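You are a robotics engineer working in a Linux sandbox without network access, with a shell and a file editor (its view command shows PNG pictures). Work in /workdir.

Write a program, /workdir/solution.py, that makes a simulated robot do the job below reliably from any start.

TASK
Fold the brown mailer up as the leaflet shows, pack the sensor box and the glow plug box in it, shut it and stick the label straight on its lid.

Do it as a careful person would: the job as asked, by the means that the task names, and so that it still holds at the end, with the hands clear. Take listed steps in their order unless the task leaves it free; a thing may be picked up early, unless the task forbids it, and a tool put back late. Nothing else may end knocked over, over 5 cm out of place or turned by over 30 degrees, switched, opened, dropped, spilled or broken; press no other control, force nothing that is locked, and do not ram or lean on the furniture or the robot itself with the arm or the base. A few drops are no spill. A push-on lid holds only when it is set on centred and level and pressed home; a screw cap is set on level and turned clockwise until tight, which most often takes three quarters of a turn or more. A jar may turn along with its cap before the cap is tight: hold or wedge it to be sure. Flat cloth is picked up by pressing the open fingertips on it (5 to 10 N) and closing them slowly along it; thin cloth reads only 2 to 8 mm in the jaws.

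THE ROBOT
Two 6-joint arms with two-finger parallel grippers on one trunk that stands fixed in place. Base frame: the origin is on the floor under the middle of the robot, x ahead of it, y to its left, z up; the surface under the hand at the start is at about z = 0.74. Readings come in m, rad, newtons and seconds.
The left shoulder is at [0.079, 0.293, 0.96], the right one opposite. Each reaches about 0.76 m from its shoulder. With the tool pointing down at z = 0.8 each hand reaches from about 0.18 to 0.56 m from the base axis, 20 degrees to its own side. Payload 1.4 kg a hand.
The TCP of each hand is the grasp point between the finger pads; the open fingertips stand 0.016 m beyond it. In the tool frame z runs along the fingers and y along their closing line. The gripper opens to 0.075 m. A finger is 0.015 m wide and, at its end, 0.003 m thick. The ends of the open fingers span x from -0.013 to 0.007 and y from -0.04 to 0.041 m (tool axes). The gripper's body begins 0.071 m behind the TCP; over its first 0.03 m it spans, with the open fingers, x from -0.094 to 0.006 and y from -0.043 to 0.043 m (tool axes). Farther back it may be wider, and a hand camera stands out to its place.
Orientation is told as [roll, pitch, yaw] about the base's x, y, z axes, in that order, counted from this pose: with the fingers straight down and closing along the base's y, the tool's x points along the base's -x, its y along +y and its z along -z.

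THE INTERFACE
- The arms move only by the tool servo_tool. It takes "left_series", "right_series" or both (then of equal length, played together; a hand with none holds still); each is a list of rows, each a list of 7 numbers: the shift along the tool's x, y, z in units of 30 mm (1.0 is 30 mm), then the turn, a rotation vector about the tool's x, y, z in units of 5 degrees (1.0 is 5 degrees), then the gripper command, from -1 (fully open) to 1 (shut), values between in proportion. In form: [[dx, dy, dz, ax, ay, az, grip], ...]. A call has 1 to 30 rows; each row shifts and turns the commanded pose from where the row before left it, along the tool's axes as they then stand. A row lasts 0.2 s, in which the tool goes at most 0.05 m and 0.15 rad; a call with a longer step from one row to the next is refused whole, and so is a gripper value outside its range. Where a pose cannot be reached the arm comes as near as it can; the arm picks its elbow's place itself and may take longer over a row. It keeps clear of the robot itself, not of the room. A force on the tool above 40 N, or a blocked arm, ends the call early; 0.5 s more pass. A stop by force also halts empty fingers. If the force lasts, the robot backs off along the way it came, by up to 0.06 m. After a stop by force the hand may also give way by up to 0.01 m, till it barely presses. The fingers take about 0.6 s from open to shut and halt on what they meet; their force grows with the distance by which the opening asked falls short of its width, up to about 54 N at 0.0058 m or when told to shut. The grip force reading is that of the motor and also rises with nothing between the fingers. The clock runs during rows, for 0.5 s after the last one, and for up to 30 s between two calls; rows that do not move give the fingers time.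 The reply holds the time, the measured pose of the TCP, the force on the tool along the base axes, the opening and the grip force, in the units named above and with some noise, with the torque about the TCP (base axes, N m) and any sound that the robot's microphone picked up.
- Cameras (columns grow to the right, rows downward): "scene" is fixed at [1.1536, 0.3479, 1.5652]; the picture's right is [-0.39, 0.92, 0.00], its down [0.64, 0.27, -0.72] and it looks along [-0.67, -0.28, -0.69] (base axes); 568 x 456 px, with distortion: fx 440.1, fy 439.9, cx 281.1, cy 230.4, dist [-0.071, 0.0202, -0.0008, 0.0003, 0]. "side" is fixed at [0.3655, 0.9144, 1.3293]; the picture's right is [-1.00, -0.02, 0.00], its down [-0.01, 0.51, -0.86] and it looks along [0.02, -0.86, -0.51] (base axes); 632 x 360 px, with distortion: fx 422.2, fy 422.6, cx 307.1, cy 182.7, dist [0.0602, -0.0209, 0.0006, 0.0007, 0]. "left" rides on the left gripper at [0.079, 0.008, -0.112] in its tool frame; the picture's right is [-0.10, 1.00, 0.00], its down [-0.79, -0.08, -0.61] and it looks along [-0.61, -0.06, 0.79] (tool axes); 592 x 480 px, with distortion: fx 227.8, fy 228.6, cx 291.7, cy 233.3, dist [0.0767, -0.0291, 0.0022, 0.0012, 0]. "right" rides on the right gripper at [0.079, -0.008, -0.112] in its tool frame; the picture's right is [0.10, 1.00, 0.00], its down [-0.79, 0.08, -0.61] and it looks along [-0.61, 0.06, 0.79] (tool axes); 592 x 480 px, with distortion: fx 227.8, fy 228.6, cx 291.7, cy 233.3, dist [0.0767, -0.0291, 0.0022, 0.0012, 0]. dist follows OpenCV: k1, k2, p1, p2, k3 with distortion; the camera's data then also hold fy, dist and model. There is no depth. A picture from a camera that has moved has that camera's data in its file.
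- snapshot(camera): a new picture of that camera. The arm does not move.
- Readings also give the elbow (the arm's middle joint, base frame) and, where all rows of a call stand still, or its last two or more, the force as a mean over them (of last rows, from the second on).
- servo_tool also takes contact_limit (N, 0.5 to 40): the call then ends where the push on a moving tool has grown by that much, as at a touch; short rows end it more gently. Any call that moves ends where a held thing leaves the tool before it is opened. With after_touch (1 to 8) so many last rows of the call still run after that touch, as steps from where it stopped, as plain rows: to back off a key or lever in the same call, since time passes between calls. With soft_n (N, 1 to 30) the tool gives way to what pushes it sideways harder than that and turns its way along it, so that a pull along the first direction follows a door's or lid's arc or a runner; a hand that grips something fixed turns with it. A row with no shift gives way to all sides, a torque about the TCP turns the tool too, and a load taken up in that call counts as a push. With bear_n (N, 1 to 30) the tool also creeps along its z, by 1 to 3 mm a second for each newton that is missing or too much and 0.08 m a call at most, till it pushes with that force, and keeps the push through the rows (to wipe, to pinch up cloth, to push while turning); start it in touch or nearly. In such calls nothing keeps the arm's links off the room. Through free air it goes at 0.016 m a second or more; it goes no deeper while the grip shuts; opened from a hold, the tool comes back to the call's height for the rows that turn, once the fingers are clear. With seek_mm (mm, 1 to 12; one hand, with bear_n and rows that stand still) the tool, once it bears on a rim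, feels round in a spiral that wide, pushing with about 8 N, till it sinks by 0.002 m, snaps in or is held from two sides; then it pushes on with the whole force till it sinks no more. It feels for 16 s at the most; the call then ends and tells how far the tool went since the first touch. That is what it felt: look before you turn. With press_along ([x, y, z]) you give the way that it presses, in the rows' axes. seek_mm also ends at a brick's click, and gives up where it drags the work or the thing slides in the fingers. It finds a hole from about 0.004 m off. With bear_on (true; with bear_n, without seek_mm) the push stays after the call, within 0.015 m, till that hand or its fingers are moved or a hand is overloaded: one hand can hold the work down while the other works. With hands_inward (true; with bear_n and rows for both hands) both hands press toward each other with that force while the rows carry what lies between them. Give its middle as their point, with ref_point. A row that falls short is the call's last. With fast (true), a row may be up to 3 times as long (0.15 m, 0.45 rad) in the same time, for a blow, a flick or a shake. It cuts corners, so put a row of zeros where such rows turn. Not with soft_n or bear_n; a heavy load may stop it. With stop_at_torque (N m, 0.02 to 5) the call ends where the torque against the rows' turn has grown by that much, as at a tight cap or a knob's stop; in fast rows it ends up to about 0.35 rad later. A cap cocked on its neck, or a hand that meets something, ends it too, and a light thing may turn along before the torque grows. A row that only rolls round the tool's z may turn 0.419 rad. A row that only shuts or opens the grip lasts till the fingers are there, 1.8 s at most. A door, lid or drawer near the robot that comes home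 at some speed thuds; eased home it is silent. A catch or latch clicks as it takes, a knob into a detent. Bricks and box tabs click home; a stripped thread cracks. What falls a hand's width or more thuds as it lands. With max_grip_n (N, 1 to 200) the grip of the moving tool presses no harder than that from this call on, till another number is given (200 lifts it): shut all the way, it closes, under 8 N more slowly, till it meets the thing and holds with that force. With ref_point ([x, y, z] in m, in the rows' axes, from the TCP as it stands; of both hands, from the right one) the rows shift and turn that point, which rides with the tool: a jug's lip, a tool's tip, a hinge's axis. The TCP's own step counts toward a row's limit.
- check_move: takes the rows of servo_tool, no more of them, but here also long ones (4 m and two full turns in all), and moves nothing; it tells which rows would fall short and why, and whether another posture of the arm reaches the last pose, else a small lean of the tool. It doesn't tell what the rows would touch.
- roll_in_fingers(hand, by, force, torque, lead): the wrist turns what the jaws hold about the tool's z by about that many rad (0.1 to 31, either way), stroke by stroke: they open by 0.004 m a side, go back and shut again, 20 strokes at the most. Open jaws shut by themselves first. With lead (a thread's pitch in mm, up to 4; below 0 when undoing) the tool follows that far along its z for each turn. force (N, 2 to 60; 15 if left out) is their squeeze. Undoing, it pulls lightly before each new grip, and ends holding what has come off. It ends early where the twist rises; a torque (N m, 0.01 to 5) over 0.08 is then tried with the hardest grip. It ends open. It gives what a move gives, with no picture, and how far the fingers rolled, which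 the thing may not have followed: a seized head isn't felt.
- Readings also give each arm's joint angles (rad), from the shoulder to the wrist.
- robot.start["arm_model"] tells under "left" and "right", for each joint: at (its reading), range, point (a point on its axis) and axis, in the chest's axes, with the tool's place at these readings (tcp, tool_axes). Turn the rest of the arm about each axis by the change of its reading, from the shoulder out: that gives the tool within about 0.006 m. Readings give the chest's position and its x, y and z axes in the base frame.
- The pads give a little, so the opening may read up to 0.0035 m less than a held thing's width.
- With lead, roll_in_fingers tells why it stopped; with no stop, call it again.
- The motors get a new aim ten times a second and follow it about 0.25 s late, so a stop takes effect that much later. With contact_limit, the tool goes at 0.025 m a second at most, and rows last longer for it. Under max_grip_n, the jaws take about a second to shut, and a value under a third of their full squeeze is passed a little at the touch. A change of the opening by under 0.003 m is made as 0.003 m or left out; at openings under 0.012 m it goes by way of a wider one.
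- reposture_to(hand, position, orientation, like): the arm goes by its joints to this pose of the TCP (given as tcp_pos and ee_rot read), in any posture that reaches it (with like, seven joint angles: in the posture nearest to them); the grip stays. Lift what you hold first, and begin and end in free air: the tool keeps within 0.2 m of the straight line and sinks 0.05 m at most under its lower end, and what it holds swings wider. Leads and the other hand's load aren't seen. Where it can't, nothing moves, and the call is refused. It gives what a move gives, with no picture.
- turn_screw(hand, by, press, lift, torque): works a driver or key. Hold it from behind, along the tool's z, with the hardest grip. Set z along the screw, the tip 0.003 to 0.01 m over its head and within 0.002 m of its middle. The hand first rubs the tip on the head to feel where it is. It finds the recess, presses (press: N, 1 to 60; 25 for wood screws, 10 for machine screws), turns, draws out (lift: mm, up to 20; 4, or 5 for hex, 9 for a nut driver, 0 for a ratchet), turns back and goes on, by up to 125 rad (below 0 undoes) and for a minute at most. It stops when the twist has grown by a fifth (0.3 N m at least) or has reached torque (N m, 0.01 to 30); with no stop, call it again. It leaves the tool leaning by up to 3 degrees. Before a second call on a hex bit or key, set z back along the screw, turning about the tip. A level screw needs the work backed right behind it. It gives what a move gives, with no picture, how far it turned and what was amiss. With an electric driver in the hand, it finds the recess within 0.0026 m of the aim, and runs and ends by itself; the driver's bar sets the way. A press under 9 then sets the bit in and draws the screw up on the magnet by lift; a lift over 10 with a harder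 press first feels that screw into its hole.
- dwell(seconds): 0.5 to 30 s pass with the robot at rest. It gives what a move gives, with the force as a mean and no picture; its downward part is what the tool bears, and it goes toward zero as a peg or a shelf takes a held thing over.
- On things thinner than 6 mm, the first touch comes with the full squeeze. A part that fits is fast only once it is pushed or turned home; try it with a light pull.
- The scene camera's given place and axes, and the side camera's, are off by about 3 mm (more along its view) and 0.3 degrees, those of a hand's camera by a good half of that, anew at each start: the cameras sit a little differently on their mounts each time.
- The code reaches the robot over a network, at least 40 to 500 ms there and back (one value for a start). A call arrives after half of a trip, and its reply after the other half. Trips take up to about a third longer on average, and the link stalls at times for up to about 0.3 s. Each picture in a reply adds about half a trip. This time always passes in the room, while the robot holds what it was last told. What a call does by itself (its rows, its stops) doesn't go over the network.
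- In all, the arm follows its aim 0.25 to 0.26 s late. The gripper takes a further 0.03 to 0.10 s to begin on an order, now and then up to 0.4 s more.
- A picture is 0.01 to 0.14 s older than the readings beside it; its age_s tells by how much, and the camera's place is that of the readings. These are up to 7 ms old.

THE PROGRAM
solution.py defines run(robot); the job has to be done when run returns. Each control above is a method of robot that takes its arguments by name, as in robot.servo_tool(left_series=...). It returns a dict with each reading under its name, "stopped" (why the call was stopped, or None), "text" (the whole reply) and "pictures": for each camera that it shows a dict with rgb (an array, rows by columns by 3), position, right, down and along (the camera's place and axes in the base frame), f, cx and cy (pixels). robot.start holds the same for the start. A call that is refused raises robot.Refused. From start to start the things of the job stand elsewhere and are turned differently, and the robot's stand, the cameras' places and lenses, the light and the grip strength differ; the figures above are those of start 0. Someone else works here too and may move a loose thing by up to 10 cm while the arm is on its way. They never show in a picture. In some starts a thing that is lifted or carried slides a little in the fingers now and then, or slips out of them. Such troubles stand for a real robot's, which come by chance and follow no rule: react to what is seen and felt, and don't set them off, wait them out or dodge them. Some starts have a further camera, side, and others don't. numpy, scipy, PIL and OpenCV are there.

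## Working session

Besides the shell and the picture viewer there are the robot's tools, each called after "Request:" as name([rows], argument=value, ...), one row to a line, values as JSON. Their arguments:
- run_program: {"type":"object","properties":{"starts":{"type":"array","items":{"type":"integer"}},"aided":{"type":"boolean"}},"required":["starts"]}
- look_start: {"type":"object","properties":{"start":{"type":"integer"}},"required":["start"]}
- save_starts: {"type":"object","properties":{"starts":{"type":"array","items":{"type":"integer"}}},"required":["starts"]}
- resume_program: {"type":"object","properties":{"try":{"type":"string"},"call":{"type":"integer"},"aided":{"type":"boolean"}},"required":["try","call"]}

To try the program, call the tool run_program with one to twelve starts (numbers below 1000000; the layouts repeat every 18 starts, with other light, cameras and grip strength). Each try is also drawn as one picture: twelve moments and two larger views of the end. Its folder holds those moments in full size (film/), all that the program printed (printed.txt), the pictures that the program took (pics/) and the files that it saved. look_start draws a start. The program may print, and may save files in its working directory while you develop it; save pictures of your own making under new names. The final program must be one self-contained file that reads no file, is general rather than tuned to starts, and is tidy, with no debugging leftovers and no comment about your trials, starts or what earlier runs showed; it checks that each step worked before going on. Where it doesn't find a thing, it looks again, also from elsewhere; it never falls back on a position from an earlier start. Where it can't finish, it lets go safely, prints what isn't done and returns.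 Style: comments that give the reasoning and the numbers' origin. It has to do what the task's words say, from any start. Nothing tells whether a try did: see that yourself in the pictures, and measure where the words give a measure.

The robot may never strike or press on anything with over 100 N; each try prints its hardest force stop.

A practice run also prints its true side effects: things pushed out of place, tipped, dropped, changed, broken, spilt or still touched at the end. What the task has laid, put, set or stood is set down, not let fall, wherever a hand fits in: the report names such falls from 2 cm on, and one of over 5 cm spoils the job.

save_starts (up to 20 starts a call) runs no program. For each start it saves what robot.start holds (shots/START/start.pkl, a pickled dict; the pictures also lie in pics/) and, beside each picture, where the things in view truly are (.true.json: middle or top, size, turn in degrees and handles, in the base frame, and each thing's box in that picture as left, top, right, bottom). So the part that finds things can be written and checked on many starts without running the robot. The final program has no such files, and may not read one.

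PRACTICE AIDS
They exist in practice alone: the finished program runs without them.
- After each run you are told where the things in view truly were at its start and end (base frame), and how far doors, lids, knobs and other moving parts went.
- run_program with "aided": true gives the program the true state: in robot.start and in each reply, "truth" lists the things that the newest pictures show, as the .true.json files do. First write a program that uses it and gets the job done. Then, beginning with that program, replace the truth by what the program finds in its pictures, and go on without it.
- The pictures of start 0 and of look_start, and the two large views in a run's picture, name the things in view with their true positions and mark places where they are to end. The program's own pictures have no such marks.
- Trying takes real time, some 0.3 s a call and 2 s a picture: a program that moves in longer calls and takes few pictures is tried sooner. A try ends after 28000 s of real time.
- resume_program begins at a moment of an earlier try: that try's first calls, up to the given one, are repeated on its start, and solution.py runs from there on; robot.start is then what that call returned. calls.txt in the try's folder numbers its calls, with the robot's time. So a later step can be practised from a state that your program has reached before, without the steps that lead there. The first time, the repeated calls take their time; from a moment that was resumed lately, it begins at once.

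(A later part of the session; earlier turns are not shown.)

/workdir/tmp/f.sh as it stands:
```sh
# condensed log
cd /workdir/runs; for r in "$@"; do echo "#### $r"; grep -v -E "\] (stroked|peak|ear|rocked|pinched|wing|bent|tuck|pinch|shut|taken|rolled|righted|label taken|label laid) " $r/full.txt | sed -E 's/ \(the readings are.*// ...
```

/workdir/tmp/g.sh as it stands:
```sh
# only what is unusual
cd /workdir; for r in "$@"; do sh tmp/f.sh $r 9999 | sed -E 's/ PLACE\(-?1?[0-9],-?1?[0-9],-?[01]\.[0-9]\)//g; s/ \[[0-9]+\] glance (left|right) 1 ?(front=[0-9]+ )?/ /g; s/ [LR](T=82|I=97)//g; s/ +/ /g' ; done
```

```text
truly, at the end (base frame, m): brown mailer middle [0.37, 0.046, 0.741], turned -100.0 degrees; sensor box middle [0.391, 0.044, 0.753], turned 80.0 degrees; brown mailer inside top [0.374, 0.045, 0.743], turned -100.0 degrees; glow plug box middle [0.342, 0.051, 0.752], turned -100.0 degrees; label middle [0.368, 0.022, 0.808], turned -101.0 degrees; brown mailer left wall top middle [0.385, 0.135, 0.809], turned to 85.3 degrees (shut 90.0, open 0.0); brown mailer left front ear middle [0.355, 0.14, 0.774], turned to 89.5 degrees (shut 90.0, open 0.0); brown mailer left outer wall middle [0.386, 0.138, 0.775], turned to 89.6 degrees (shut 90.0, open 0.0); brown mailer left inner wall middle [0.384, 0.131, 0.776], turned to 94.1 degrees (shut 90.0, open 0.0); brown mailer left lid wing middle [0.385, 0.123, 0.782], turned to 97.7 degrees (shut 90.0, open 0.0); label feeder middle [0.52, -0.329, 0.777], turned -94.0 degrees; brown mailer left back ear middle [0.414, 0.13, 0.773], turned to 89.5 degrees (shut 90.0, open 0.0); brown mailer right wall top middle [0.355, -0.043, 0.809], turned to 83.1 degrees (shut 90.0, open 0.0); brown mailer lid middle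 [0.37, 0.046, 0.806], turned to 91.5 degrees (shut 90.0, open 0.0); brown mailer front wall middle [0.316, 0.055, 0.775], turned to 89.3 degrees (shut 90.0, open 0.0); brown mailer tuck flap middle [0.319, 0.055, 0.774], turned to 88.1 degrees (shut 90.0, open 0.0)
truly, parts that move: brown mailer left inner wall turns from 90 (shut) to 0 (open) degrees: 0 at the start, 0 to 97.7 on the way, 94.1 at the end; brown mailer left wall top turns from 90 (shut) to 0 (open) degrees: 0 at the start, -0.3 to 98.1 on the way, 85.3 at the end; brown mailer left outer wall turns from 90 (shut) to 0 (open) degrees: -0 at the start, -0 to 90.4 on the way, 89.6 at the end; brown mailer left back ear turns from 90 (shut) to 0 (open) degrees: 0 at the start, -40.2 to 142.5 on the way, 89.5 at the end; brown mailer left front ear turns from 90 (shut) to 0 (open) degrees: -0 at the start, -27.9 to 145.1 on the way, 89.5 at the end; brown mailer front wall turns from 90 (shut) to 0 (open) degrees: 0 at the start, 0 to 147.2 on the way, 89.3 at the end; brown mailer left lid wing turns from 90 (shut) to 0 (open) degrees: 0 at the start, 0 to 164.1 on the way, 97.7 at the end; brown mailer right front ear turns from 90 (shut) to 0 (open) degrees: -0 at the start, -27.9 to 144.5 on the way, 89.5 at the end
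NO SIDE
label on lid None
label on lid [24.   2.6 -1.6]
finished 896 1141.2

start 146: the program ran to its end; ended at 1344 s after 932 calls; force stops 0; side effects: none; picture: runs/080_start146/film.png
truly, at the start (base frame, m): brown mailer middle [0.432, -0.097, 0.741], turned -69.0 degrees; sensor box middle [0.385, 0.259, 0.75], turned -134.0 degrees; brown mailer inside top [0.436, -0.096, 0.743], turned -69.0 degrees; glow plug box middle [0.503, 0.13, 0.749], turned -135.0 degrees; label middle [0.332, -0.433, 0.815], turned -103.0 degrees; brown mailer left inner wall middle [0.362, 0.09, 0.741], turned to 0.0 degrees (shut 90.0, open 0.0); brown mailer left wall top middle [0.375, 0.056, 0.741], turned to 0.0 degrees (shut 90.0, open 0.0); brown mailer left outer wall middle [0.388, 0.022, 0.741], turned to -0.0 degrees (shut 90.0, open 0.0); brown mailer left front ear middle [0.312, -0.021, 0.741], turned to -0.0 degrees (shut 90.0, open 0.0); brown mailer right front ear middle [0.392, -0.234, 0.741], turned to -0.0 degrees (shut 90.0, open 0.0); brown mailer front wall middle [0.351, -0.128, 0.741], turned to 0.0 degrees (shut 90.0, open 0.0); brown mailer left back ear middle [0.473, 0.04, 0.741], turned to 0.0 degrees (shut 90.0, open 0.0); brown mailer right outer wall middle [0.477, -0.216, 0.741], turned to -0.0 degrees (shut 90.0, open 0.0); brown mailer right wall top middle [0.49, -0.251, 0.741], turned to 0.0 degrees (shut 90.0, open 0.0); brown mailer right inner wall middle [0.503, -0.285, 0.741], turned to 0.0 degrees (shut 90.0, open 0.0); label feeder middle [0.374, -0.443, 0.777], turned -103.0 degrees
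truly, at the end (base frame, m): label middle [0.386, -0.003, 0.808], turned -59.0 degrees; label feeder middle [0.374, -0.443, 0.777], turned -103.0 degrees; brown mailer left wall top middle [0.325, 0.087, 0.809], turned to 82.1 degrees (shut 90.0, open 0.0); brown mailer left outer wall middle [0.324, 0.09, 0.775], turned to 89.6 degrees (shut 90.0, open 0.0); brown mailer left inner wall middle [0.327, 0.084, 0.776], turned to 97.2 degrees (shut 90.0, open 0.0); brown mailer left lid wing middle [0.332, 0.079, 0.782], turned to 96.6 degrees (shut 90.0, open 0.0); brown mailer right front ear middle [0.394, -0.082, 0.774], turned to 89.5 degrees (shut 90.0, open 0.0); brown mailer right wall top middle [0.42, -0.066, 0.809], turned to 85.0 degrees (shut 90.0, open 0.0); brown mailer right outer wall middle [0.421, -0.069, 0.775], turned to 89.6 degrees (shut 90.0, open 0.0); brown mailer right inner wall middle [0.418, -0.063, 0.776], turned to 94.3 degrees (shut 90.0, open 0.0); brown mailer right lid wing middle [0.416, -0.057, 0.782], turned to 94.8 degrees (shut 90.0, open 0.0); brown mailer lid middle [0.373, 0.011, 0.806], turned to 91.5 degrees (shut 90.0, open 0.0); brown mailer back wall middle [0.418, 0.039, 0.775], turned to 91.1 degrees (shut 90.0, open 0.0); brown mailer front wall middle [0.326, -0.018, 0.775], turned to 89.3 degrees (shut 90.0, open 0.0); brown mailer tuck flap middle [0.329, -0.016, 0.774], turned to 88.1 degrees (shut 90.0, open 0.0)
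truly, parts that move: brown mailer left inner wall turns from 90 (shut) to 0 (open) degrees: 0 at the start, 0 to 110.2 on the way, 97.2 at the end; brown mailer left wall top turns from 90 (shut) to 0 (open) degrees: 0 at the start, -0.2 to 97.8 on the way, 82.1 at the end; brown mailer left outer wall turns from 90 (shut) to 0 (open) degrees: -0 at the start, -0 to 90.4 on the way, 89.6 at the end; brown mailer left front ear turns from 90 (shut) to 0 (open) degrees: -0 at the start, -44.5 to 145.7 on the way, 89.5 at the end; brown mailer right front ear turns from 90 (shut) to 0 (open) degrees: -0 at the start, -44.5 to 146.3 on the way, 89.5 at the end; brown mailer front wall turns from 90 (shut) to 0 (open) degrees: 0 at the start, 0 to 151 on the way, 89.3 at the end; brown mailer left back ear turns from 90 (shut) to 0 (open) degrees: 0 at the start, -27.9 to 140.6 on the way, 89.5 at the end; brown mailer right outer wall turns from 90 (shut) to 0 (open) degrees: -0 at the start, -0.2 to 90.4 on the way, 89.6 at the end
FORCE REPACK ['glow plug box']
label on lid None
label on lid [18.4  2.6  0. ]
finished 932 1343.7

start 149: the program ran to its end; ended at 937 s after 726 calls; force stops 1, the hardest at 40 N; side effects: none; picture: runs/080_start149/film.png
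truly, at the start (base frame, m): brown mailer middle [0.344, 0.004, 0.741], turned -88.0 degrees; sensor box middle [0.43, 0.476, 0.75], turned -87.0 degrees; brown mailer inside top [0.348, 0.004, 0.743], turned -88.0 degrees; glow plug box middle [0.455, 0.292, 0.749], turned 173.0 degrees; label middle [0.396, -0.409, 0.815], turned -106.0 degrees; brown mailer left inner wall middle [0.337, 0.204, 0.741], turned to 0.0 degrees (shut 90.0, open 0.0); brown mailer right outer wall middle [0.348, -0.123, 0.741], turned to -0.0 degrees (shut 90.0, open 0.0); brown mailer right wall top middle [0.349, -0.16, 0.741], turned to 0.0 degrees (shut 90.0, open 0.0); brown mailer left wall top middle [0.338, 0.168, 0.741], turned to 0.0 degrees (shut 90.0, open 0.0); brown mailer right front ear middle [0.261, -0.113, 0.741], turned to -0.0 degrees (shut 90.0, open 0.0); brown mailer right inner wall middle [0.35, -0.196, 0.741], turned to 0.0 degrees (shut 90.0, open 0.0); brown mailer left outer wall middle [0.34, 0.131, 0.741], turned to -0.0 degrees (shut 90.0, open 0.0); brown mailer right back ear middle [0.433, -0.107, 0.741], turned to 0.0 degrees (shut 90.0, open 0.0); brown mailer left front ear middle [0.254, 0.115, 0.741], turned to -0.0 degrees (shut 90.0, open 0.0); brown mailer front wall middle [0.257, 0.001, 0.741], turned to 0.0 degrees (shut 90.0, open 0.0); brown mailer left back ear middle [0.426, 0.12, 0.741], turned to 0.0 degrees (shut 90.0, open 0.0)
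truly, at the end (base frame, m): brown mailer middle [0.419, 0.095, 0.741], turned -102.0 degrees; sensor box middle [0.43, 0.476, 0.75], turned -87.0 degrees; glow plug box middle [0.318, 0.507, 0.749], turned -90.0 degrees; label middle [0.396, -0.409, 0.815], turned -106.0 degrees; label feeder middle [0.438, -0.42, 0.777], turned -106.0 degrees; brown mailer left wall top middle [0.437, 0.184, 0.809], turned to 81.6 degrees (shut 90.0, open 0.0); brown mailer left front ear middle [0.407, 0.19, 0.774], turned to 89.5 degrees (shut 90.0, open 0.0); brown mailer left lid wing middle [0.498, 0.188, 0.861], turned to 1.2 degrees (shut 90.0, open 0.0); brown mailer left outer wall middle [0.438, 0.187, 0.775], turned to 89.6 degrees (shut 90.0, open 0.0); brown mailer left inner wall middle [0.437, 0.18, 0.777], turned to 97.7 degrees (shut 90.0, open 0.0); brown mailer left back ear middle [0.467, 0.178, 0.774], turned to 89.5 degrees (shut 90.0, open 0.0); brown mailer front wall middle [0.365, 0.106, 0.775], turned to 87.9 degrees (shut 90.0, open 0.0); brown mailer tuck flap middle [0.479, 0.083, 0.943], turned to 9.8 degrees (shut 90.0, open 0.0); brown mailer lid middle [0.477, 0.084, 0.861], turned to -4.3 degrees (shut 90.0, open 0.0); brown mailer right wall top middle [0.392, -0.037, 0.798], turned to 34.6 degrees (shut 90.0, open 0.0); brown mailer back wall middle [0.472, 0.084, 0.775], turned to 89.5 degrees (shut 90.0, open 0.0)
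truly, parts that move: brown mailer left inner wall turns from 90 (shut) to 0 (open) degrees: 0 at the start, 0 to 108.7 on the way, 97.7 at the end; brown mailer right outer wall turns from 90 (shut) to 0 (open) degrees: -0 at the start, -0.3 to 90.5 on the way, 51.7 at the end; brown mailer right wall top turns from 90 (shut) to 0 (open) degrees: 0 at the start, -0.5 to 60.7 on the way, 34.6 at the end; brown mailer left wall top turns from 90 (shut) to 0 (open) degrees: 0 at the start, -0.2 to 96.6 on the way, 81.6 at the end; brown mailer right front ear turns from 90 (shut) to 0 (open) degrees: -0 at the start, -27.9 to 145.6 on the way, 85.9 at the end; brown mailer right inner wall turns from 90 (shut) to 0 (open) degrees: 0 at the start, 0 to 132.1 on the way, 72.1 at the end; brown mailer left outer wall turns from 90 (shut) to 0 (open) degrees: -0 at the start, -0.2 to 90.4 on the way, 89.6 at the end; brown mailer right back ear turns from 90 (shut) to 0 (open) degrees: 0 at the start, -26 to 141 on the way, 86.1 at the end
FORCE REPACK ['glow plug box']
FAILED rolling the right wall did not succeed ['rolling the right wall']
finished 726 937.1

start 152: the program ran to its end; ended at 1384 s after 1054 calls; force stops 0; side effects: none; picture: runs/080_start152/film.png
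truly, at the start (base frame, m): brown mailer middle [0.26, -0.081, 0.741], turned -105.0 degrees; sensor box middle [0.403, 0.232, 0.75], turned -88.0 degrees; brown mailer inside top [0.264, -0.082, 0.743], turned -105.0 degrees; glow plug box middle [0.364, 0.383, 0.749], turned -37.0 degrees; label middle [0.24, -0.45, 0.815], turned -70.0 degrees; brown mailer left wall top middle [0.301, 0.078, 0.741], turned to 0.0 degrees (shut 90.0, open 0.0); brown mailer left inner wall middle [0.31, 0.113, 0.741], turned to 0.0 degrees (shut 90.0, open 0.0); brown mailer left outer wall middle [0.292, 0.042, 0.741], turned to -0.0 degrees (shut 90.0, open 0.0); brown mailer left front ear middle [0.205, 0.051, 0.741], turned to -0.0 degrees (shut 90.0, open 0.0); brown mailer right back ear middle [0.315, -0.213, 0.741], turned to 0.0 degrees (shut 90.0, open 0.0); brown mailer right outer wall middle [0.228, -0.204, 0.741], turned to -0.0 degrees (shut 90.0, open 0.0); brown mailer left back ear middle [0.372, 0.008, 0.741], turned to 0.0 degrees (shut 90.0, open 0.0); brown mailer back wall middle [0.345, -0.103, 0.741], turned to -0.0 degrees (shut 90.0, open 0.0); brown mailer right wall top middle [0.219, -0.24, 0.741], turned to 0.0 degrees (shut 90.0, open 0.0); brown mailer front wall middle [0.176, -0.059, 0.741], turned to 0.0 degrees (shut 90.0, open 0.0); brown mailer right inner wall middle [0.21, -0.275, 0.741], turned to 0.0 degrees (shut 90.0, open 0.0)
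truly, at the end (base frame, m): glow plug box middle [0.344, 0.07, 0.752], turned -104.0 degrees; label middle [0.24, -0.45, 0.815], turned -70.0 degrees; label feeder middle [0.28, -0.435, 0.777], turned -70.0 degrees; brown mailer left wall top middle [0.401, 0.146, 0.809], turned to 84.1 degrees (shut 90.0, open 0.0); brown mailer left front ear middle [0.372, 0.153, 0.774], turned to 89.5 degrees (shut 90.0, open 0.0); brown mailer left lid wing middle [0.397, 0.136, 0.791], turned to 95.9 degrees (shut 90.0, open 0.0); brown mailer left outer wall middle [0.402, 0.149, 0.775], turned to 89.6 degrees (shut 90.0, open 0.0); brown mailer left inner wall middle [0.4, 0.142, 0.776], turned to 95.2 degrees (shut 90.0, open 0.0); brown mailer tuck flap middle [0.33, 0.071, 0.793], turned to 96.4 degrees (shut 90.0, open 0.0); brown mailer lid middle [0.381, 0.058, 0.816], turned to 82.2 degrees (shut 90.0, open 0.0); brown mailer front wall middle [0.326, 0.072, 0.775], turned to 89.7 degrees (shut 90.0, open 0.0); brown mailer right wall top middle [0.357, -0.029, 0.809], turned to 84.0 degrees (shut 90.0, open 0.0); brown mailer right outer wall middle [0.356, -0.032, 0.775], turned to 89.6 degrees (shut 90.0, open 0.0); brown mailer right lid wing middle [0.358, -0.017, 0.791], turned to 97.6 degrees (shut 90.0, open 0.0); brown mailer right inner wall middle [0.358, -0.025, 0.776], turned to 95.3 degrees (shut 90.0, open 0.0); brown mailer back wall middle [0.431, 0.045, 0.775], turned to 89.9 degrees (shut 90.0, open 0.0)
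truly, parts that move: brown mailer left wall top turns from 90 (shut) to 0 (open) degrees: 0 at the start, -0.3 to 98 on the way, 84.1 at the end; brown mailer left inner wall turns from 90 (shut) to 0 (open) degrees: 0 at the start, 0 to 100.5 on the way, 95.2 at the end; brown mailer left outer wall turns from 90 (shut) to 0 (open) degrees: -0 at the start, -0.1 to 90.4 on the way, 89.6 at the end; brown mailer left front ear turns from 90 (shut) to 0 (open) degrees: -0 at the start, -47.7 to 147.3 on the way, 89.5 at the end; brown mailer right back ear turns from 90 (shut) to 0 (open) degrees: 0 at the start, -13.4 to 143 on the way, 89.5 at the end; brown mailer right outer wall turns from 90 (shut) to 0 (open) degrees: -0 at the start, -0.2 to 90.4 on the way, 89.6 at the end; brown mailer left back ear turns from 90 (shut) to 0 (open) degrees: 0 at the start, -27.9 to 141.5 on the way, 89.5 at the end; brown mailer back wall turns from 90 (shut) to 0 (open) degrees: -0 at the start, -0 to 146.8 on the way, 89.9 at the end
FORCE REPACK ['sensor box']
FAILED shutting the lid did not succeed ['shutting the lid']
finished 1054 1383.7

start 154: the program ran to its end; ended at 1548 s after 966 calls; force stops 0; side effects: none; picture: runs/080_start154/film.png
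truly, at the start (base frame, m): brown mailer middle [0.285, -0.061, 0.741], turned -148.0 degrees; sensor box middle [0.282, 0.24, 0.75], turned 53.0 degrees; brown mailer inside top [0.287, -0.064, 0.743], turned -148.0 degrees; glow plug box middle [0.355, 0.123, 0.749], turned -44.0 degrees; label middle [0.313, -0.495, 0.815], turned -87.0 degrees; brown mailer tuck flap middle [0.42, -0.278, 0.741], turned to -0.0 degrees (shut 90.0, open 0.0); brown mailer lid middle [0.377, -0.208, 0.741], turned to -0.0 degrees (shut 90.0, open 0.0); brown mailer right lid wing middle [0.286, -0.264, 0.741], turned to 0.0 degrees (shut 90.0, open 0.0); brown mailer back wall middle [0.332, -0.135, 0.741], turned to -0.0 degrees (shut 90.0, open 0.0); brown mailer right back ear middle [0.234, -0.194, 0.741], turned to 0.0 degrees (shut 90.0, open 0.0); brown mailer left lid wing middle [0.467, -0.152, 0.741], turned to 0.0 degrees (shut 90.0, open 0.0); label feeder middle [0.356, -0.492, 0.777], turned -87.0 degrees; brown mailer front wall middle [0.239, 0.013, 0.741], turned to 0.0 degrees (shut 90.0, open 0.0); brown mailer left front ear middle [0.337, 0.072, 0.741], turned to -0.0 degrees (shut 90.0, open 0.0); brown mailer left back ear middle [0.427, -0.074, 0.741], turned to 0.0 degrees (shut 90.0, open 0.0); brown mailer left outer wall middle [0.393, 0.006, 0.741], turned to -0.0 degrees (shut 90.0, open 0.0)
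truly, at the end (base frame, m): glow plug box middle [0.352, 0.07, 0.752], turned -104.0 degrees; label middle [0.313, -0.495, 0.815], turned -87.0 degrees; label feeder middle [0.356, -0.492, 0.777], turned -87.0 degrees; brown mailer left wall top middle [0.41, 0.145, 0.809], turned to 85.9 degrees (shut 90.0, open 0.0); brown mailer left front ear middle [0.381, 0.153, 0.774], turned to 89.5 degrees (shut 90.0, open 0.0); brown mailer left lid wing middle [0.407, 0.136, 0.791], turned to 95.1 degrees (shut 90.0, open 0.0); brown mailer left outer wall middle [0.411, 0.149, 0.775], turned to 89.6 degrees (shut 90.0, open 0.0); brown mailer left inner wall middle [0.409, 0.142, 0.776], turned to 93.4 degrees (shut 90.0, open 0.0); brown mailer tuck flap middle [0.338, 0.071, 0.793], turned to 96.3 degrees (shut 90.0, open 0.0); brown mailer front wall middle [0.335, 0.072, 0.775], turned to 89.7 degrees (shut 90.0, open 0.0); brown mailer lid middle [0.389, 0.058, 0.816], turned to 82.3 degrees (shut 90.0, open 0.0); brown mailer right wall top middle [0.364, -0.029, 0.809], turned to 86.2 degrees (shut 90.0, open 0.0); brown mailer right outer wall middle [0.363, -0.032, 0.775], turned to 89.6 degrees (shut 90.0, open 0.0); brown mailer right lid wing middle [0.365, -0.019, 0.791], turned to 95.1 degrees (shut 90.0, open 0.0); brown mailer right inner wall middle [0.365, -0.025, 0.776], turned to 93.2 degrees (shut 90.0, open 0.0); brown mailer back wall middle [0.439, 0.044, 0.775], turned to 89.8 degrees (shut 90.0, open 0.0)
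truly, parts that move: brown mailer tuck flap turns from 90 (shut) to 0 (open) degrees: -0 at the start, -0 to 118.8 on the way, 96.3 at the end; brown mailer lid turns from 90 (shut) to 0 (open) degrees: -0 at the start, -23.9 to 82.5 on the way, 82.3 at the end; brown mailer right lid wing turns from 90 (shut) to 0 (open) degrees: 0 at the start, -6.2 to 159.8 on the way, 95.1 at the end; brown mailer back wall turns from 90 (shut) to 0 (open) degrees: -0 at the start, -0 to 148.1 on the way, 89.8 at the end; brown mailer right back ear turns from 90 (shut) to 0 (open) degrees: 0 at the start, -32.6 to 146 on the way, 89.5 at the end; brown mailer left lid wing turns from 90 (shut) to 0 (open) degrees: 0 at the start, 0 to 159.8 on the way, 95.1 at the end; brown mailer front wall turns from 90 (shut) to 0 (open) degrees: 0 at the start, 0 to 153.4 on the way, 89.7 at the end; brown mailer left front ear turns from 90 (shut) to 0 (open) degrees: -0 at the start, -53.1 to 144.6 on the way, 89.5 at the end
FORCE REPACK ['sensor box']
FAILED shutting the lid did not succeed ['shutting the lid']
finished 966 1547.7

start 157: the program ran to its end; ended at 1240 s after 945 calls; force stops 0; side effects: none; picture: runs/080_start157/film.png
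truly, at the start (base frame, m): brown mailer middle [0.412, -0.023, 0.741], turned -115.0 degrees; sensor box middle [0.599, 0.341, 0.75], turned 41.0 degrees; brown mailer inside top [0.415, -0.025, 0.743], turned -115.0 degrees; glow plug box middle [0.389, 0.29, 0.749], turned -3.0 degrees; label middle [0.505, -0.372, 0.815], turned -68.0 degrees; brown mailer right front ear middle [0.285, -0.089, 0.741], turned to -0.0 degrees (shut 90.0, open 0.0); brown mailer right outer wall middle [0.357, -0.138, 0.741], turned to -0.0 degrees (shut 90.0, open 0.0); brown mailer right wall top middle [0.341, -0.171, 0.741], turned to 0.0 degrees (shut 90.0, open 0.0); brown mailer right inner wall middle [0.326, -0.204, 0.741], turned to 0.0 degrees (shut 90.0, open 0.0); brown mailer right back ear middle [0.441, -0.163, 0.741], turned to 0.0 degrees (shut 90.0, open 0.0); brown mailer front wall middle [0.333, 0.014, 0.741], turned to 0.0 degrees (shut 90.0, open 0.0); brown mailer back wall middle [0.491, -0.061, 0.741], turned to -0.0 degrees (shut 90.0, open 0.0); brown mailer right lid wing middle [0.522, -0.194, 0.741], turned to 0.0 degrees (shut 90.0, open 0.0); brown mailer left front ear middle [0.383, 0.116, 0.741], turned to -0.0 degrees (shut 90.0, open 0.0); brown mailer lid middle [0.568, -0.098, 0.741], turned to -0.0 degrees (shut 90.0, open 0.0); brown mailer left outer wall middle [0.466, 0.091, 0.741], turned to -0.0 degrees (shut 90.0, open 0.0)
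truly, at the end (base frame, m): brown mailer middle [0.402, 0.032, 0.741], turned -38.0 degrees; label middle [0.418, 0.021, 0.808], turned -39.0 degrees; brown mailer left wall top middle [0.331, 0.088, 0.809], turned to 85.3 degrees (shut 90.0, open 0.0); brown mailer left outer wall middle [0.328, 0.09, 0.775], turned to 89.6 degrees (shut 90.0, open 0.0); brown mailer left inner wall middle [0.334, 0.086, 0.776], turned to 94.0 degrees (shut 90.0, open 0.0); label feeder middle [0.544, -0.356, 0.777], turned -68.0 degrees; brown mailer back wall middle [0.435, 0.074, 0.775], turned to 91.1 degrees (shut 90.0, open 0.0); brown mailer lid middle [0.402, 0.032, 0.806], turned to 91.4 degrees (shut 90.0, open 0.0); brown mailer front wall middle [0.368, -0.01, 0.775], turned to 89.3 degrees (shut 90.0, open 0.0); brown mailer tuck flap middle [0.37, -0.008, 0.774], turned to 88.2 degrees (shut 90.0, open 0.0); brown mailer right wall top middle [0.472, -0.024, 0.809], turned to 81.2 degrees (shut 90.0, open 0.0); brown mailer right outer wall middle [0.475, -0.026, 0.775], turned to 89.7 degrees (shut 90.0, open 0.0); brown mailer right lid wing middle [0.465, -0.016, 0.782], turned to 95.3 degrees (shut 90.0, open 0.0); brown mailer right inner wall middle [0.469, -0.021, 0.777], turned to 98.2 degrees (shut 90.0, open 0.0)
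truly, parts that move: brown mailer right front ear turns from 90 (shut) to 0 (open) degrees: -0 at the start, -51.1 to 147.7 on the way, 89.5 at the end; brown mailer right outer wall turns from 90 (shut) to 0 (open) degrees: -0 at the start, -0.2 to 90.4 on the way, 89.7 at the end; brown mailer right wall top turns from 90 (shut) to 0 (open) degrees: 0 at the start, -0.4 to 99.3 on the way, 81.2 at the end; brown mailer right inner wall turns from 90 (shut) to 0 (open) degrees: 0 at the start, 0 to 109.2 on the way, 98.2 at the end; brown mailer right back ear turns from 90 (shut) to 0 (open) degrees: 0 at the start, -22.2 to 150.8 on the way, 89.5 at the end; brown mailer front wall turns from 90 (shut) to 0 (open) degrees: 0 at the start, 0 to 153.2 on the way, 89.3 at the end; brown mailer back wall turns from 90 (shut) to 0 (open) degrees: -0 at the start, -0 to 144.5 on the way, 91.1 at the end; brown mailer right lid wing turns from 90 (shut) to 0 (open) degrees: 0 at the start, -9.8 to 160.7 on the way, 95.3 at the end
label on lid None
label on lid [19.6  0.8 -0.7]
finished 945 1239.5

start 158: the program ran to its end; ended at 1252 s after 1021 calls; force stops 0; side effects: none; picture: runs/080_start158/film.png
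truly, at the start (base frame, m): brown mailer middle [0.279, 0.078, 0.741], turned -88.0 degrees; sensor box middle [0.359, 0.337, 0.75], turned -100.0 degrees; brown mailer inside top [0.283, 0.078, 0.743], turned -88.0 degrees; glow plug box middle [0.516, 0.302, 0.749], turned -65.0 degrees; label middle [0.427, -0.219, 0.815], turned -110.0 degrees; brown mailer right outer wall middle [0.283, -0.049, 0.741], turned to -0.0 degrees (shut 90.0, open 0.0); brown mailer right wall top middle [0.285, -0.086, 0.741], turned to 0.0 degrees (shut 90.0, open 0.0); brown mailer right front ear middle [0.197, -0.039, 0.741], turned to -0.0 degrees (shut 90.0, open 0.0); brown mailer right inner wall middle [0.286, -0.122, 0.741], turned to 0.0 degrees (shut 90.0, open 0.0); brown mailer right back ear middle [0.369, -0.033, 0.741], turned to 0.0 degrees (shut 90.0, open 0.0); brown mailer left inner wall middle [0.271, 0.278, 0.741], turned to 0.0 degrees (shut 90.0, open 0.0); brown mailer left wall top middle [0.272, 0.241, 0.741], turned to 0.0 degrees (shut 90.0, open 0.0); brown mailer front wall middle [0.191, 0.074, 0.741], turned to -0.0 degrees (shut 90.0, open 0.0); brown mailer left outer wall middle [0.274, 0.205, 0.741], turned to -0.0 degrees (shut 90.0, open 0.0); brown mailer back wall middle [0.366, 0.081, 0.741], turned to -0.0 degrees (shut 90.0, open 0.0); brown mailer left back ear middle [0.36, 0.195, 0.741], turned to 0.0 degrees (shut 90.0, open 0.0)
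truly, at the end (base frame, m): label middle [0.35, -0.031, 0.808], turned -83.0 degrees; label feeder middle [0.468, -0.233, 0.777], turned -110.0 degrees; brown mailer right wall top middle [0.356, -0.098, 0.809], turned to 82.4 degrees (shut 90.0, open 0.0); brown mailer left wall top middle [0.333, 0.081, 0.809], turned to 83.3 degrees (shut 90.0, open 0.0); brown mailer right outer wall middle [0.357, -0.101, 0.775], turned to 89.6 degrees (shut 90.0, open 0.0); brown mailer right inner wall middle [0.356, -0.094, 0.776], turned to 96.9 degrees (shut 90.0, open 0.0); brown mailer right lid wing middle [0.357, -0.087, 0.782], turned to 95.1 degrees (shut 90.0, open 0.0); brown mailer left outer wall middle [0.333, 0.085, 0.775], turned to 89.6 degrees (shut 90.0, open 0.0); brown mailer left inner wall middle [0.334, 0.077, 0.776], turned to 96.0 degrees (shut 90.0, open 0.0); brown mailer left lid wing middle [0.336, 0.072, 0.782], turned to 94.1 degrees (shut 90.0, open 0.0); brown mailer lid middle [0.345, -0.008, 0.806], turned to 91.5 degrees (shut 90.0, open 0.0); brown mailer front wall middle [0.291, -0.015, 0.775], turned to 89.3 degrees (shut 90.0, open 0.0); brown mailer tuck flap middle [0.294, -0.015, 0.774], turned to 88.1 degrees (shut 90.0, open 0.0); brown mailer back wall middle [0.398, -0.001, 0.775], turned to 91.0 degrees (shut 90.0, open 0.0)
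truly, parts that move: brown mailer right outer wall turns from 90 (shut) to 0 (open) degrees: -0 at the start, -0.3 to 90.4 on the way, 89.6 at the end; brown mailer right wall top turns from 90 (shut) to 0 (open) degrees: 0 at the start, -0.4 to 99.5 on the way, 82.4 at the end; brown mailer right front ear turns from 90 (shut) to 0 (open) degrees: -0 at the start, -25.6 to 150.9 on the way, 89.5 at the end; brown mailer right inner wall turns from 90 (shut) to 0 (open) degrees: 0 at the start, -0.1 to 109.3 on the way, 96.9 at the end; brown mailer right back ear turns from 90 (shut) to 0 (open) degrees: 0 at the start, -13.4 to 138.7 on the way, 89.5 at the end; brown mailer left inner wall turns from 90 (shut) to 0 (open) degrees: 0 at the start, 0 to 109.3 on the way, 96 at the end; brown mailer left wall top turns from 90 (shut) to 0 (open) degrees: 0 at the start, -0.2 to 99.1 on the way, 83.3 at the end; brown mailer front wall turns from 90 (shut) to 0 (open) degrees: -0 at the start, -0 to 145.7 on the way, 89.3 at the end
label on lid None
label on lid [23.   3.2 -1.6]
finished 1021 1251.8
```

```bash
cd /workdir; sh tmp/g.sh 080_start129 2>/dev/null | cut -c1-400 | tail -30; cat tmp/c52.py; python3 tmp/c52.py 080 2>&1 | cut -c1-220
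```

```text
#### 080_start129
 FORCE REPACK ['glow plug box'] table 0.235 0.720 [32] label (380,-266,-92) err (0,2,-0) [32] glow (401,466,75) err (3,3,0) [32] sens (512,556,141) err (5,3,1) [32] cal (442,110,-64) easel [809.8 85.8 -0.9]
 == moving glow plug box out of way [36] glow (401,469,75) err (3,6,-0) [55] look 0.98 (441,110,-64) [55] glow (318,509,90) err (4,5,0)
 == lifting front flap's edge to [412.5 120. ] -15 lifting front flap's edge: arm would touch robot [72] look 0.98 
 == lifting front flap's edge to [412.5 120. ] -15 [83] look 0.97 (410,118,-23) [99] look 0.94 front=13 
 == lifting tuck flap's edge [114] look 0.97 (414,113,-21) tuck=15 
 == raising back wall to [412.5 120. ] -15 room 1.08 [125] look 0.97 (412,120,-16) [181] look 0.83 (413,114,-15) back=87 LBE=-13 RBE=-14 
 == raising front wall to [437.5 120. ] -30 room 0.10 [196] look 0.94 (456,130,-26) back=83 to [425. 140.] -25 room 1.20 raising front wall: arm would touch robot [209] look 0.96 
 == raising front wall to [412.5 180. ] -20 room 1.21 raising front wall: arm would touch robot [222] look 0.96 
 == raising front wall to [387.5 100. ] -35 room 0.80 raising front wall: arm would touch robot [240] PEER left [485.6 193.2 943.6] True [244] look 0.97 tuck 0.97 
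 == raising front wall to [400. 180.] -20 room 1.20 raising front wall: arm would touch robot [257] look 0.96 
 == raising front wall to [387.5 100. ] -35 room 0.80 raising front wall: arm would touch robot [270] look 0.96 FAILED raising front wall did not succeed ['raising front wall'] finished 270 560.7 == ckpt end call 270
#### 9999

import sys; sys.path.insert(0,'/workdir/dev')
from lib import *
import re
for run in sorted(glob.glob('/workdir/runs/0[78]*_start*')):
    run=os.path.basename(run)
    if int(run[:3])<int(sys.argv[1]): continue
    txt=open(f'/workdir/runs/{run}/full.txt').read(); D=None
    for m in re.finditer(r'raising the front wall\n[^=]*?(?:t=[^\n]*\n[^=]*?)*?\[(\d+) t=\d+\] peak',txt):
        D=D or load(run); n=int(m.group(1)); E=[e for e in D['log'] if n-24<e['n']<n]; k=max([i for i,e in enumerate(E) if 'pic' in e] or [0]); h='right'; s=[]; F=[]
        for e in E[k+2:]:
            tr=Tracker(D['chains']); tr.x=e['x']; M=inverse(tr.frame); ch=D['chains'][h]
            q=np.array(e['r'][h+'_joint angles'])[JOINTS]; arm=Arm(ch,e['qd'][h]); arm.push=e['push'][h]
            tip=(M@ch.tip(q-arm.bend(),tr[h])); goal=M@ch.tip(arm.q,tr[h]); soft=np.cross(X,goal[:3,2])
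            s.append('%.0f'%((tip-goal)[:3,3]@soft*1e3)); F.append('%.1f'%(M[:3,:3]@arm.push[:3]@soft))
        J=ch.jacobian(arm.q)[:3]; C=(J*(1/STIFFNESS+FLEX))@J.T
        print(run[:3],run[9:],'(%.0f,%.0f,%.0f)'%tuple(tr['mailer'][:3]*[1e3,1e3,57.3]),' '.join(s[-15:]),'| F',' '.join(F[-15::2]),np.linalg.eigvalsh(C).round(4)*1e3)
080 133 (372,94,-29) -6 -1 1 -3 3 -7 -5 8 6 -0 0 -0 6 4 3 | F -0.1 1.3 3.1 3.4 1.8 -0.8 -3.6 -3.3 [ 0.9  6.6 10.7]
080 142 (377,-8,-29) 4 0 -0 -2 2 -6 -3 3 -0 -2 -2 -3 1 2 1 | F 1.6 1.8 3.5 3.4 1.4 -0.5 -2.4 -1.6 [0.9 5.5 8.6]
080 143 (395,-5,-34) -0 1 1 -4 -2 -5 -3 6 6 -4 -3 -5 1 0 -0 | F -0.1 0.6 2.9 3.9 1.9 -0.6 -2.3 -1.8 [0.9 5.6 8.6]
080 144 (405,8,-26) 1 0 -1 -2 2 -3 -2 0 3 -2 -2 -2 3 2 2 | F 0.4 1.0 3.3 3.2 1.8 -0.5 -2.8 -2.2 [1.1 5.9 8.8]
080 145 (379,3,-31) 0 -2 -0 -1 1 -4 -1 5 2 -3 -2 -3 3 2 2 | F -0.1 0.9 2.9 3.2 1.1 -0.6 -2.7 -2.1 [0.9 5.7 9. ]
080 146 (393,15,-27) 2 -1 2 -1 2 -4 -2 3 3 1 1 -0 5 4 3 | F 0.6 1.1 2.8 3.1 1.4 -1.0 -3.9 -3.6 [1.  6.  9.2]
080 149 (396,5,-29) 1 -1 -2 -4 -1 -1 -2 4 0 -0 0 -1 5 3 2 | F -0.4 0.6 2.9 2.9 0.9 -1.2 -3.9 -3.8 [1.  5.7 8.6]
080 152 (392,27,-30) 0 -1 1 -0 2 -2 2 1 -2 -1 -0 -1 4 3 2 | F 0.2 1.2 3.0 3.0 0.9 -0.8 -3.3 -2.5 [1.  6.  9.4]
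080 154 (373,-7,-17) 2 4 -0 -3 0 0 -2 -1 -1 3 3 1 6 5 5 | F 0.5 0.6 3.0 2.9 1.5 -1.0 -4.2 -5.1 [1.2 5.4 7. ]
080 157 (389,-12,-27) 5 1 -0 -2 -0 2 2 -1 -1 1 2 0 5 4 3 | F 0.4 0.5 3.0 3.2 1.5 -0.4 -3.5 -3.9 [1.  5.5 8.2]
080 158 (486,121,-59) 1 -4 -4 -8 6 3 4 6 -2 -5 -4 -5 1 2 1 | F -0.1 1.1 3.7 3.2 1.1 -0.5 -2.6 -1.4 [ 0.4  8.3 14.7]
```

```bash
cd /workdir && cat src/60_aims.py
```

```text
# ------------------------------------------------------------------ hand poses
# All paths are written in mm for the mailer's right side and mirrored for its left.


def at(side, point, camera, lean=0, toward=0, width=0.0):
    """An aim in the mailer's frame; camera and toward are headings in degrees from its x."""
    flip = np.array([SIDE[side], 1, 1])
    return Aim(tool(flip * point / 1000, flip * heading(rad(camera)), lean, flip * heading(rad(toward))), width / 1000)


def on_panel(name, point, **angles):
    """Where a point of the flat blank (mm) lies in the mailer's frame, with creases at these angles."""
    point = np.array(point, float)
    while name != "floor":
        parent, hinge, axis, _ = PANELS[name]
        point = apply(about(hinge * 1000, axis * rad(angles.get(name.split()[-1], 0))), point)
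        name = parent
    return point


def backed(aim, distance):
    """The aim drawn back along the fingers."""
    return aim.moved(-distance * aim.at[:3, 2])


# Where a flat flap is taken by its edge: middle of its crease, way out, length, camera's heading, lean toward it.
EDGES = {"front": ((40, -WALL_Y), -Y, FRONT_END - WALL_Y, 0, 0),
         "tuck": ((35, TUCK_Y), Y, TUCK_END - TUCK_Y, 0, 0),
         "inner": ((INNER_X, -3), X, END_X - INNER_X, -90, 26)}


def stroke_aim(side, flap, tilt, width=75.0, newtons=0.0):
    """Open jaws astride a flat flap, tilted about the fingertip that presses behind its crease."""
    crease, out, length, camera, lean = EDGES[flap]
    pivot = np.r_[crease, CARD * 1000] - out * 0.65 * (75 - length)
    flip = np.array([SIDE[side], 1, 1])
    upright = at(side, pivot + out * width / 2 + 7 * np.sin(rad(lean)) * Z, camera, lean, camera).at
    tilted = about(flip * pivot / 1000, rad(tilt) * np.cross(flip * out, Z)) @ upright
    force = -newtons * (Z + flip * out * (0.08 + tilt / 220))
    return Aim(tilted, width / 1000, force, np.cross(flip * pivot / 1000 - tilted[:3, 3], force))


def front_aim(angle, r, rest=None):
    """Fingertips on the front wall, r mm from its crease. Given the angle at which the wall rests, they also
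    push as hard as it takes: 0.26 N m for each rad of spring, which is 15 degrees and a third of the bend."""
    aim = at("right", on_panel("front", (30, -WALL_Y - r, -2.5), front=angle), 185, np.interp(angle, [20, 120, 165], [48, 66, 60]), -82)
    spring = 0 if rest is None else np.clip(angle - rest, 0, 15 + angle / 3)
    return aim.pushing(0.26 * rad(spring) / (r / 1000) * turn(-X * rad(angle)) @ Z)


def back_aim(angle, lid, x, y, camera=-44, lean=49, toward=48):
    return at("left", on_panel("tuck", (x, y, -3), back=angle, lid=lid, tuck=8 * (y > TUCK_Y)), camera, lean, toward)


# The finger's way under the tuck and down the rising lid and back wall, as arguments of back_aim.
BACK_START = (0, 0, 80, 290)
BACK = [(0, 0, 65, 274), (4, 3, 62, 272), (10, 8, 60, 262), (18, 12, 58, 212), (30, 14, 58, 200),
        (41, 14, 58, 168, -55, 51, 56), (47, 8, 56, 132, -65, 52, 62), (53, 0, 54, 109, -70, 52, 65),
        (70, 0, 52, 107, -70, 51, 65), (90, 0, 50, 107, -75, 46, 68), (115, 0, 48, 107, -70, 38, 70),
        (140, 0, 45, 108, -60, 32, 70), (158, 0, 45, 105, -60, 30, 70)]
# Where the other hand pins the floor meanwhile, leaning out of the rising wall's way.
BACK_PIN = at("left", (0, -32, 2.8), -15, 49, -110, 6)
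FRONT_PIN = at("right", (0, 22, 2.8), 180, 8, -175, 10)


def front_grasp(side, wall, x=-44, lean=32, width=None):
    """Jaws across the front wall, 22 mm below its rim, the wrist leaning away from the given side."""
    aim = at(side, (x, -WALL_Y, 46), 180, lean, 180)
    return Aim(about(mm(0, -WALL_Y, 1.4), X * rad(90 - wall)) @ aim.at, width and width / 1000)


def ear_aim(side, wall, angle, lean, off=4, height=16):
    way = {"front": [(-125, 50, -35), (-105, 50, -15), (-100, 50, -15), (-95, 56, -25), (-85, 57, -12)],
           "back": [(-50, 55, 35), (-80, 55, 0), (-90, 55, -10), (-120, 50, -30), (-135, 52, -45)]}[wall]
    point = on_panel(f"right {wall} ear", (130, (WALL_Y + height) * (1 if wall == "back" else -1), -off), ear=angle, **{wall: lean})
    return at(side, point, *(np.interp(angle, [-35, 0, 45, 90, 140], column) for column in np.transpose(way)))


def roll_aim(side, x, z, lean, width, back=20, y=-10):
    """Jaws across a side wall, with the inner fingertip at x, z."""
    aim = at(side, (x, y, z), -90, np.hypot(lean, back), deg(np.arctan2(-back, lean)), width)
    across = aim.at[:3, 1]
    return aim.moved(across * np.sign(across[0]) * SIDE[side] * width / 2000)


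# The way of the inner fingertip over a side wall: x, z, lean outward, opening, lean to the front, y.
ROLL_UP = [(245, 5, 50, 0, 10, -15), (210, 5, 50, 0, 10, -20), (182, 22, 50, 0, 12, -20), (160, 55, 46, 0, 18, -15),
           (130, 82, 42, 10, 25, -10), (100, 91, 40, 36, 30, -5), (78, 91, 36, 46, 33, 0)]
ROLL_AGAIN = [(120, 97, 50, 74, 25, -5), (70, 100, 46, 72, 30, 0), (50, 94, 42, 62, 34, 0)]
ROLL_DOWN = [(62, 76, 27, 44, 34, 0), (60, 58, 16, 42, 33, 2), (64, 45, 6, 36, 32, 4), (73, 38, 0, 25, 32, 5)]


def side_grasp(side, z, width=None, lean=32):
    """Jaws across a side wall, the wrist leaning to the front to keep clear of the lid."""
    aim = at(side, (90, 5 - (z - 30) * np.tan(rad(32)) + 0.3 * (lean - 32), z), -90, lean, -90)
    return Aim(aim.at, width and width / 1000)


def top_aim(side, y):
    """Shut fingertips on a side wall's top, over its inner layer."""
    return at(side, (88.5, y, 70), -90, 20, -90)


def clamp_aim(hand, wall):
    return front_grasp(OTHER[hand], 89) if wall == "front" else side_grasp(hand, 42)


def box_grasp(flip=1, lean=0, width=None):
    """Jaws across a box's width, in a frame under its middle; the fingers widen toward that middle."""
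    return Aim(tool(mm(7 * flip, 0, 7), flip * X, lean), width)


# Where the boxes are let go: x, y, yaw. Any farther right, the fingers' roots would meet the side wall.
BERTHS = {"glow plug box": mm(-2, 2, 0), "sensor box": mm(-2, 24, 0)}


def berth_aim(name, place=None, lean=0, width=None):
    """Jaws on a box in the mailer, tilted so that the wrist keeps off the standing lid."""
    x, y, yaw = BERTHS[name] if place is None else place
    tilt = rad(np.interp(y, [-0.012, 0.002, 0.024], [0, 8, 17]))
    return box_grasp(-1, lean, width).within(pose([x, y, CARD + BOXES[name][1] / 2 * np.sin(tilt)], turn(X * tilt) @ turn(Z * yaw)))


def spread_aim(way):
    """The jaws opening from beside the back wall: the front finger goes that far, the hind one hardly at all."""
    return at("right", (-9, 33 - 360 * way, 12), 180, 12, -90, 1280 * way)


def lid_frame(lid, tuck):
    """Takes the mailer's frame along with a tuck that was upright."""
    return about(mm(0, WALL_Y, 1.4 + LID_Y - WALL_Y), X * rad(lid)) @ about(mm(0, WALL_Y, 1.4 + TUCK_Y - WALL_Y), X * rad(tuck))


def tuck_grasp(side, lid, tuck, width=None):
    """Jaws across the tuck, 22 mm from its crease, the wrist leaning out to the side."""
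    return Aim(lid_frame(lid, tuck) @ at(side, (42, WALL_Y, 195), 0, 50, 0).at, width and width / 1000)


def wing_aim(side, lid, x, ahead, width):
    """Jaws across the lid's plane, the front fingertip at x and so many mm ahead of that plane."""
    aim = at(side, (x, WALL_Y - ahead, 127), -13, 70, -13, width)
    across = aim.at[:3, 1] * np.sign(aim.at[1, 1])
    return Aim(lid_frame(lid, 0) @ shifted(aim.at, across * width / 2000), aim.width)


def lid_aim(side, back, lid, ahead):
    """Open jaws across the lid's edge, past its flat wing, with the back wall at that angle."""
    return wing_aim(side, lid, 70, ahead, 70).within(about(mm(0, WALL_Y, 1.4), X * rad(back - 90)))


WING = [(125, 16, 56), (114, 33, 58), (99, 43, 60), (80, 43, 58), (60, 38, 50), (46, 32, 42)]


def rim_aim(side):
    """Shut fingertips on a side wall's top, the hand leaning out of the lid's way."""
    return at(side, (91, -5, 71), -120, 35, -15, 3)


def tuck_aim(lid, tuck, r=42, width=74, off=3):
    """Jaws astride the tuck's crease: the front fingertip r mm along the tuck, the hind finger behind the lid."""
    axes = turn(X * rad(max(0, lid - 12))) @ at("right", Z, 0, np.interp(lid, [10, 60], [42, 10])).at[:3, :3]
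    tip = on_panel("tuck", (15, TUCK_Y + r, -off), back=90, lid=lid, tuck=tuck)
    return Aim(pose((tip + axes[:, 1] * np.sign(axes[1, 1]) * width / 2) / 1000, axes), width / 1000)


# The tuck passes inside the front wall only when bent by 107 degrees, with the lid at about 56.
TUCK_IN = [(8, 108, 42, 50), (36, 117, 41, 44), (56, 116, 34, 37), (69, 112, 26, 29)]


def lid_press(y, z, lean, width, newtons):
    """The hind fingertip on the lid while the front one lets the tuck go."""
    aim = at("right", (15, y, z), 0, lean, -78, width)
    return aim.moved(-aim.at[:3, 1] * np.sign(aim.at[1, 1]) * width / 2000).pushing(-newtons * Z)


LID_DOWN = [lid_press(-27, 100, 20, 40, 6), lid_press(-32, 72, 12, 44, 11)]


def label_aim(y, z, pitch, swing, flip, width=None):
    """Jaws over and under the label's near end, in its frame; swing turns the hand in the label's plane."""
    level = np.array([flip * X, -flip * Z, Y]).T
    return Aim(pose(mm(0, y, z), turn(-X * rad(pitch)) @ turn(Z * rad(swing)) @ level), width and width / 1000)


LABEL_SEAT = pose(mm(20, 0, 69))   # the label's frame on the shut lid, as on the leaflet's last picture


def label_path(swing, flip):
    """The way down, on which the label's far end meets the lid first, and the open jaws' way out from under its near end."""
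    down = [label_aim(y, z, 45, swing, flip) for y, z in ((-6, 72), (-6, 53), (-18, 34), (-23, 17))]
    out = [label_aim(y, z, 45, swing, flip, 14) for y, z in ((-19, 21), (-32, 26), (-58, 36))]
    return [[aim.within(LABEL_SEAT) for aim in part] for part in (down, out)]


def label_press(hand, y):
    """Both fingertips on the laid label, side by side across it."""
    return at(hand, (20 * SIDE[hand], y, 68), -90, 10, -90, 30)


LABEL_PINS = [at("left", (-20, 22, 68), camera, lean, toward) for lean in (25, 38, 50) for toward in (20, 50) for camera in (0, 40, -40)]
```

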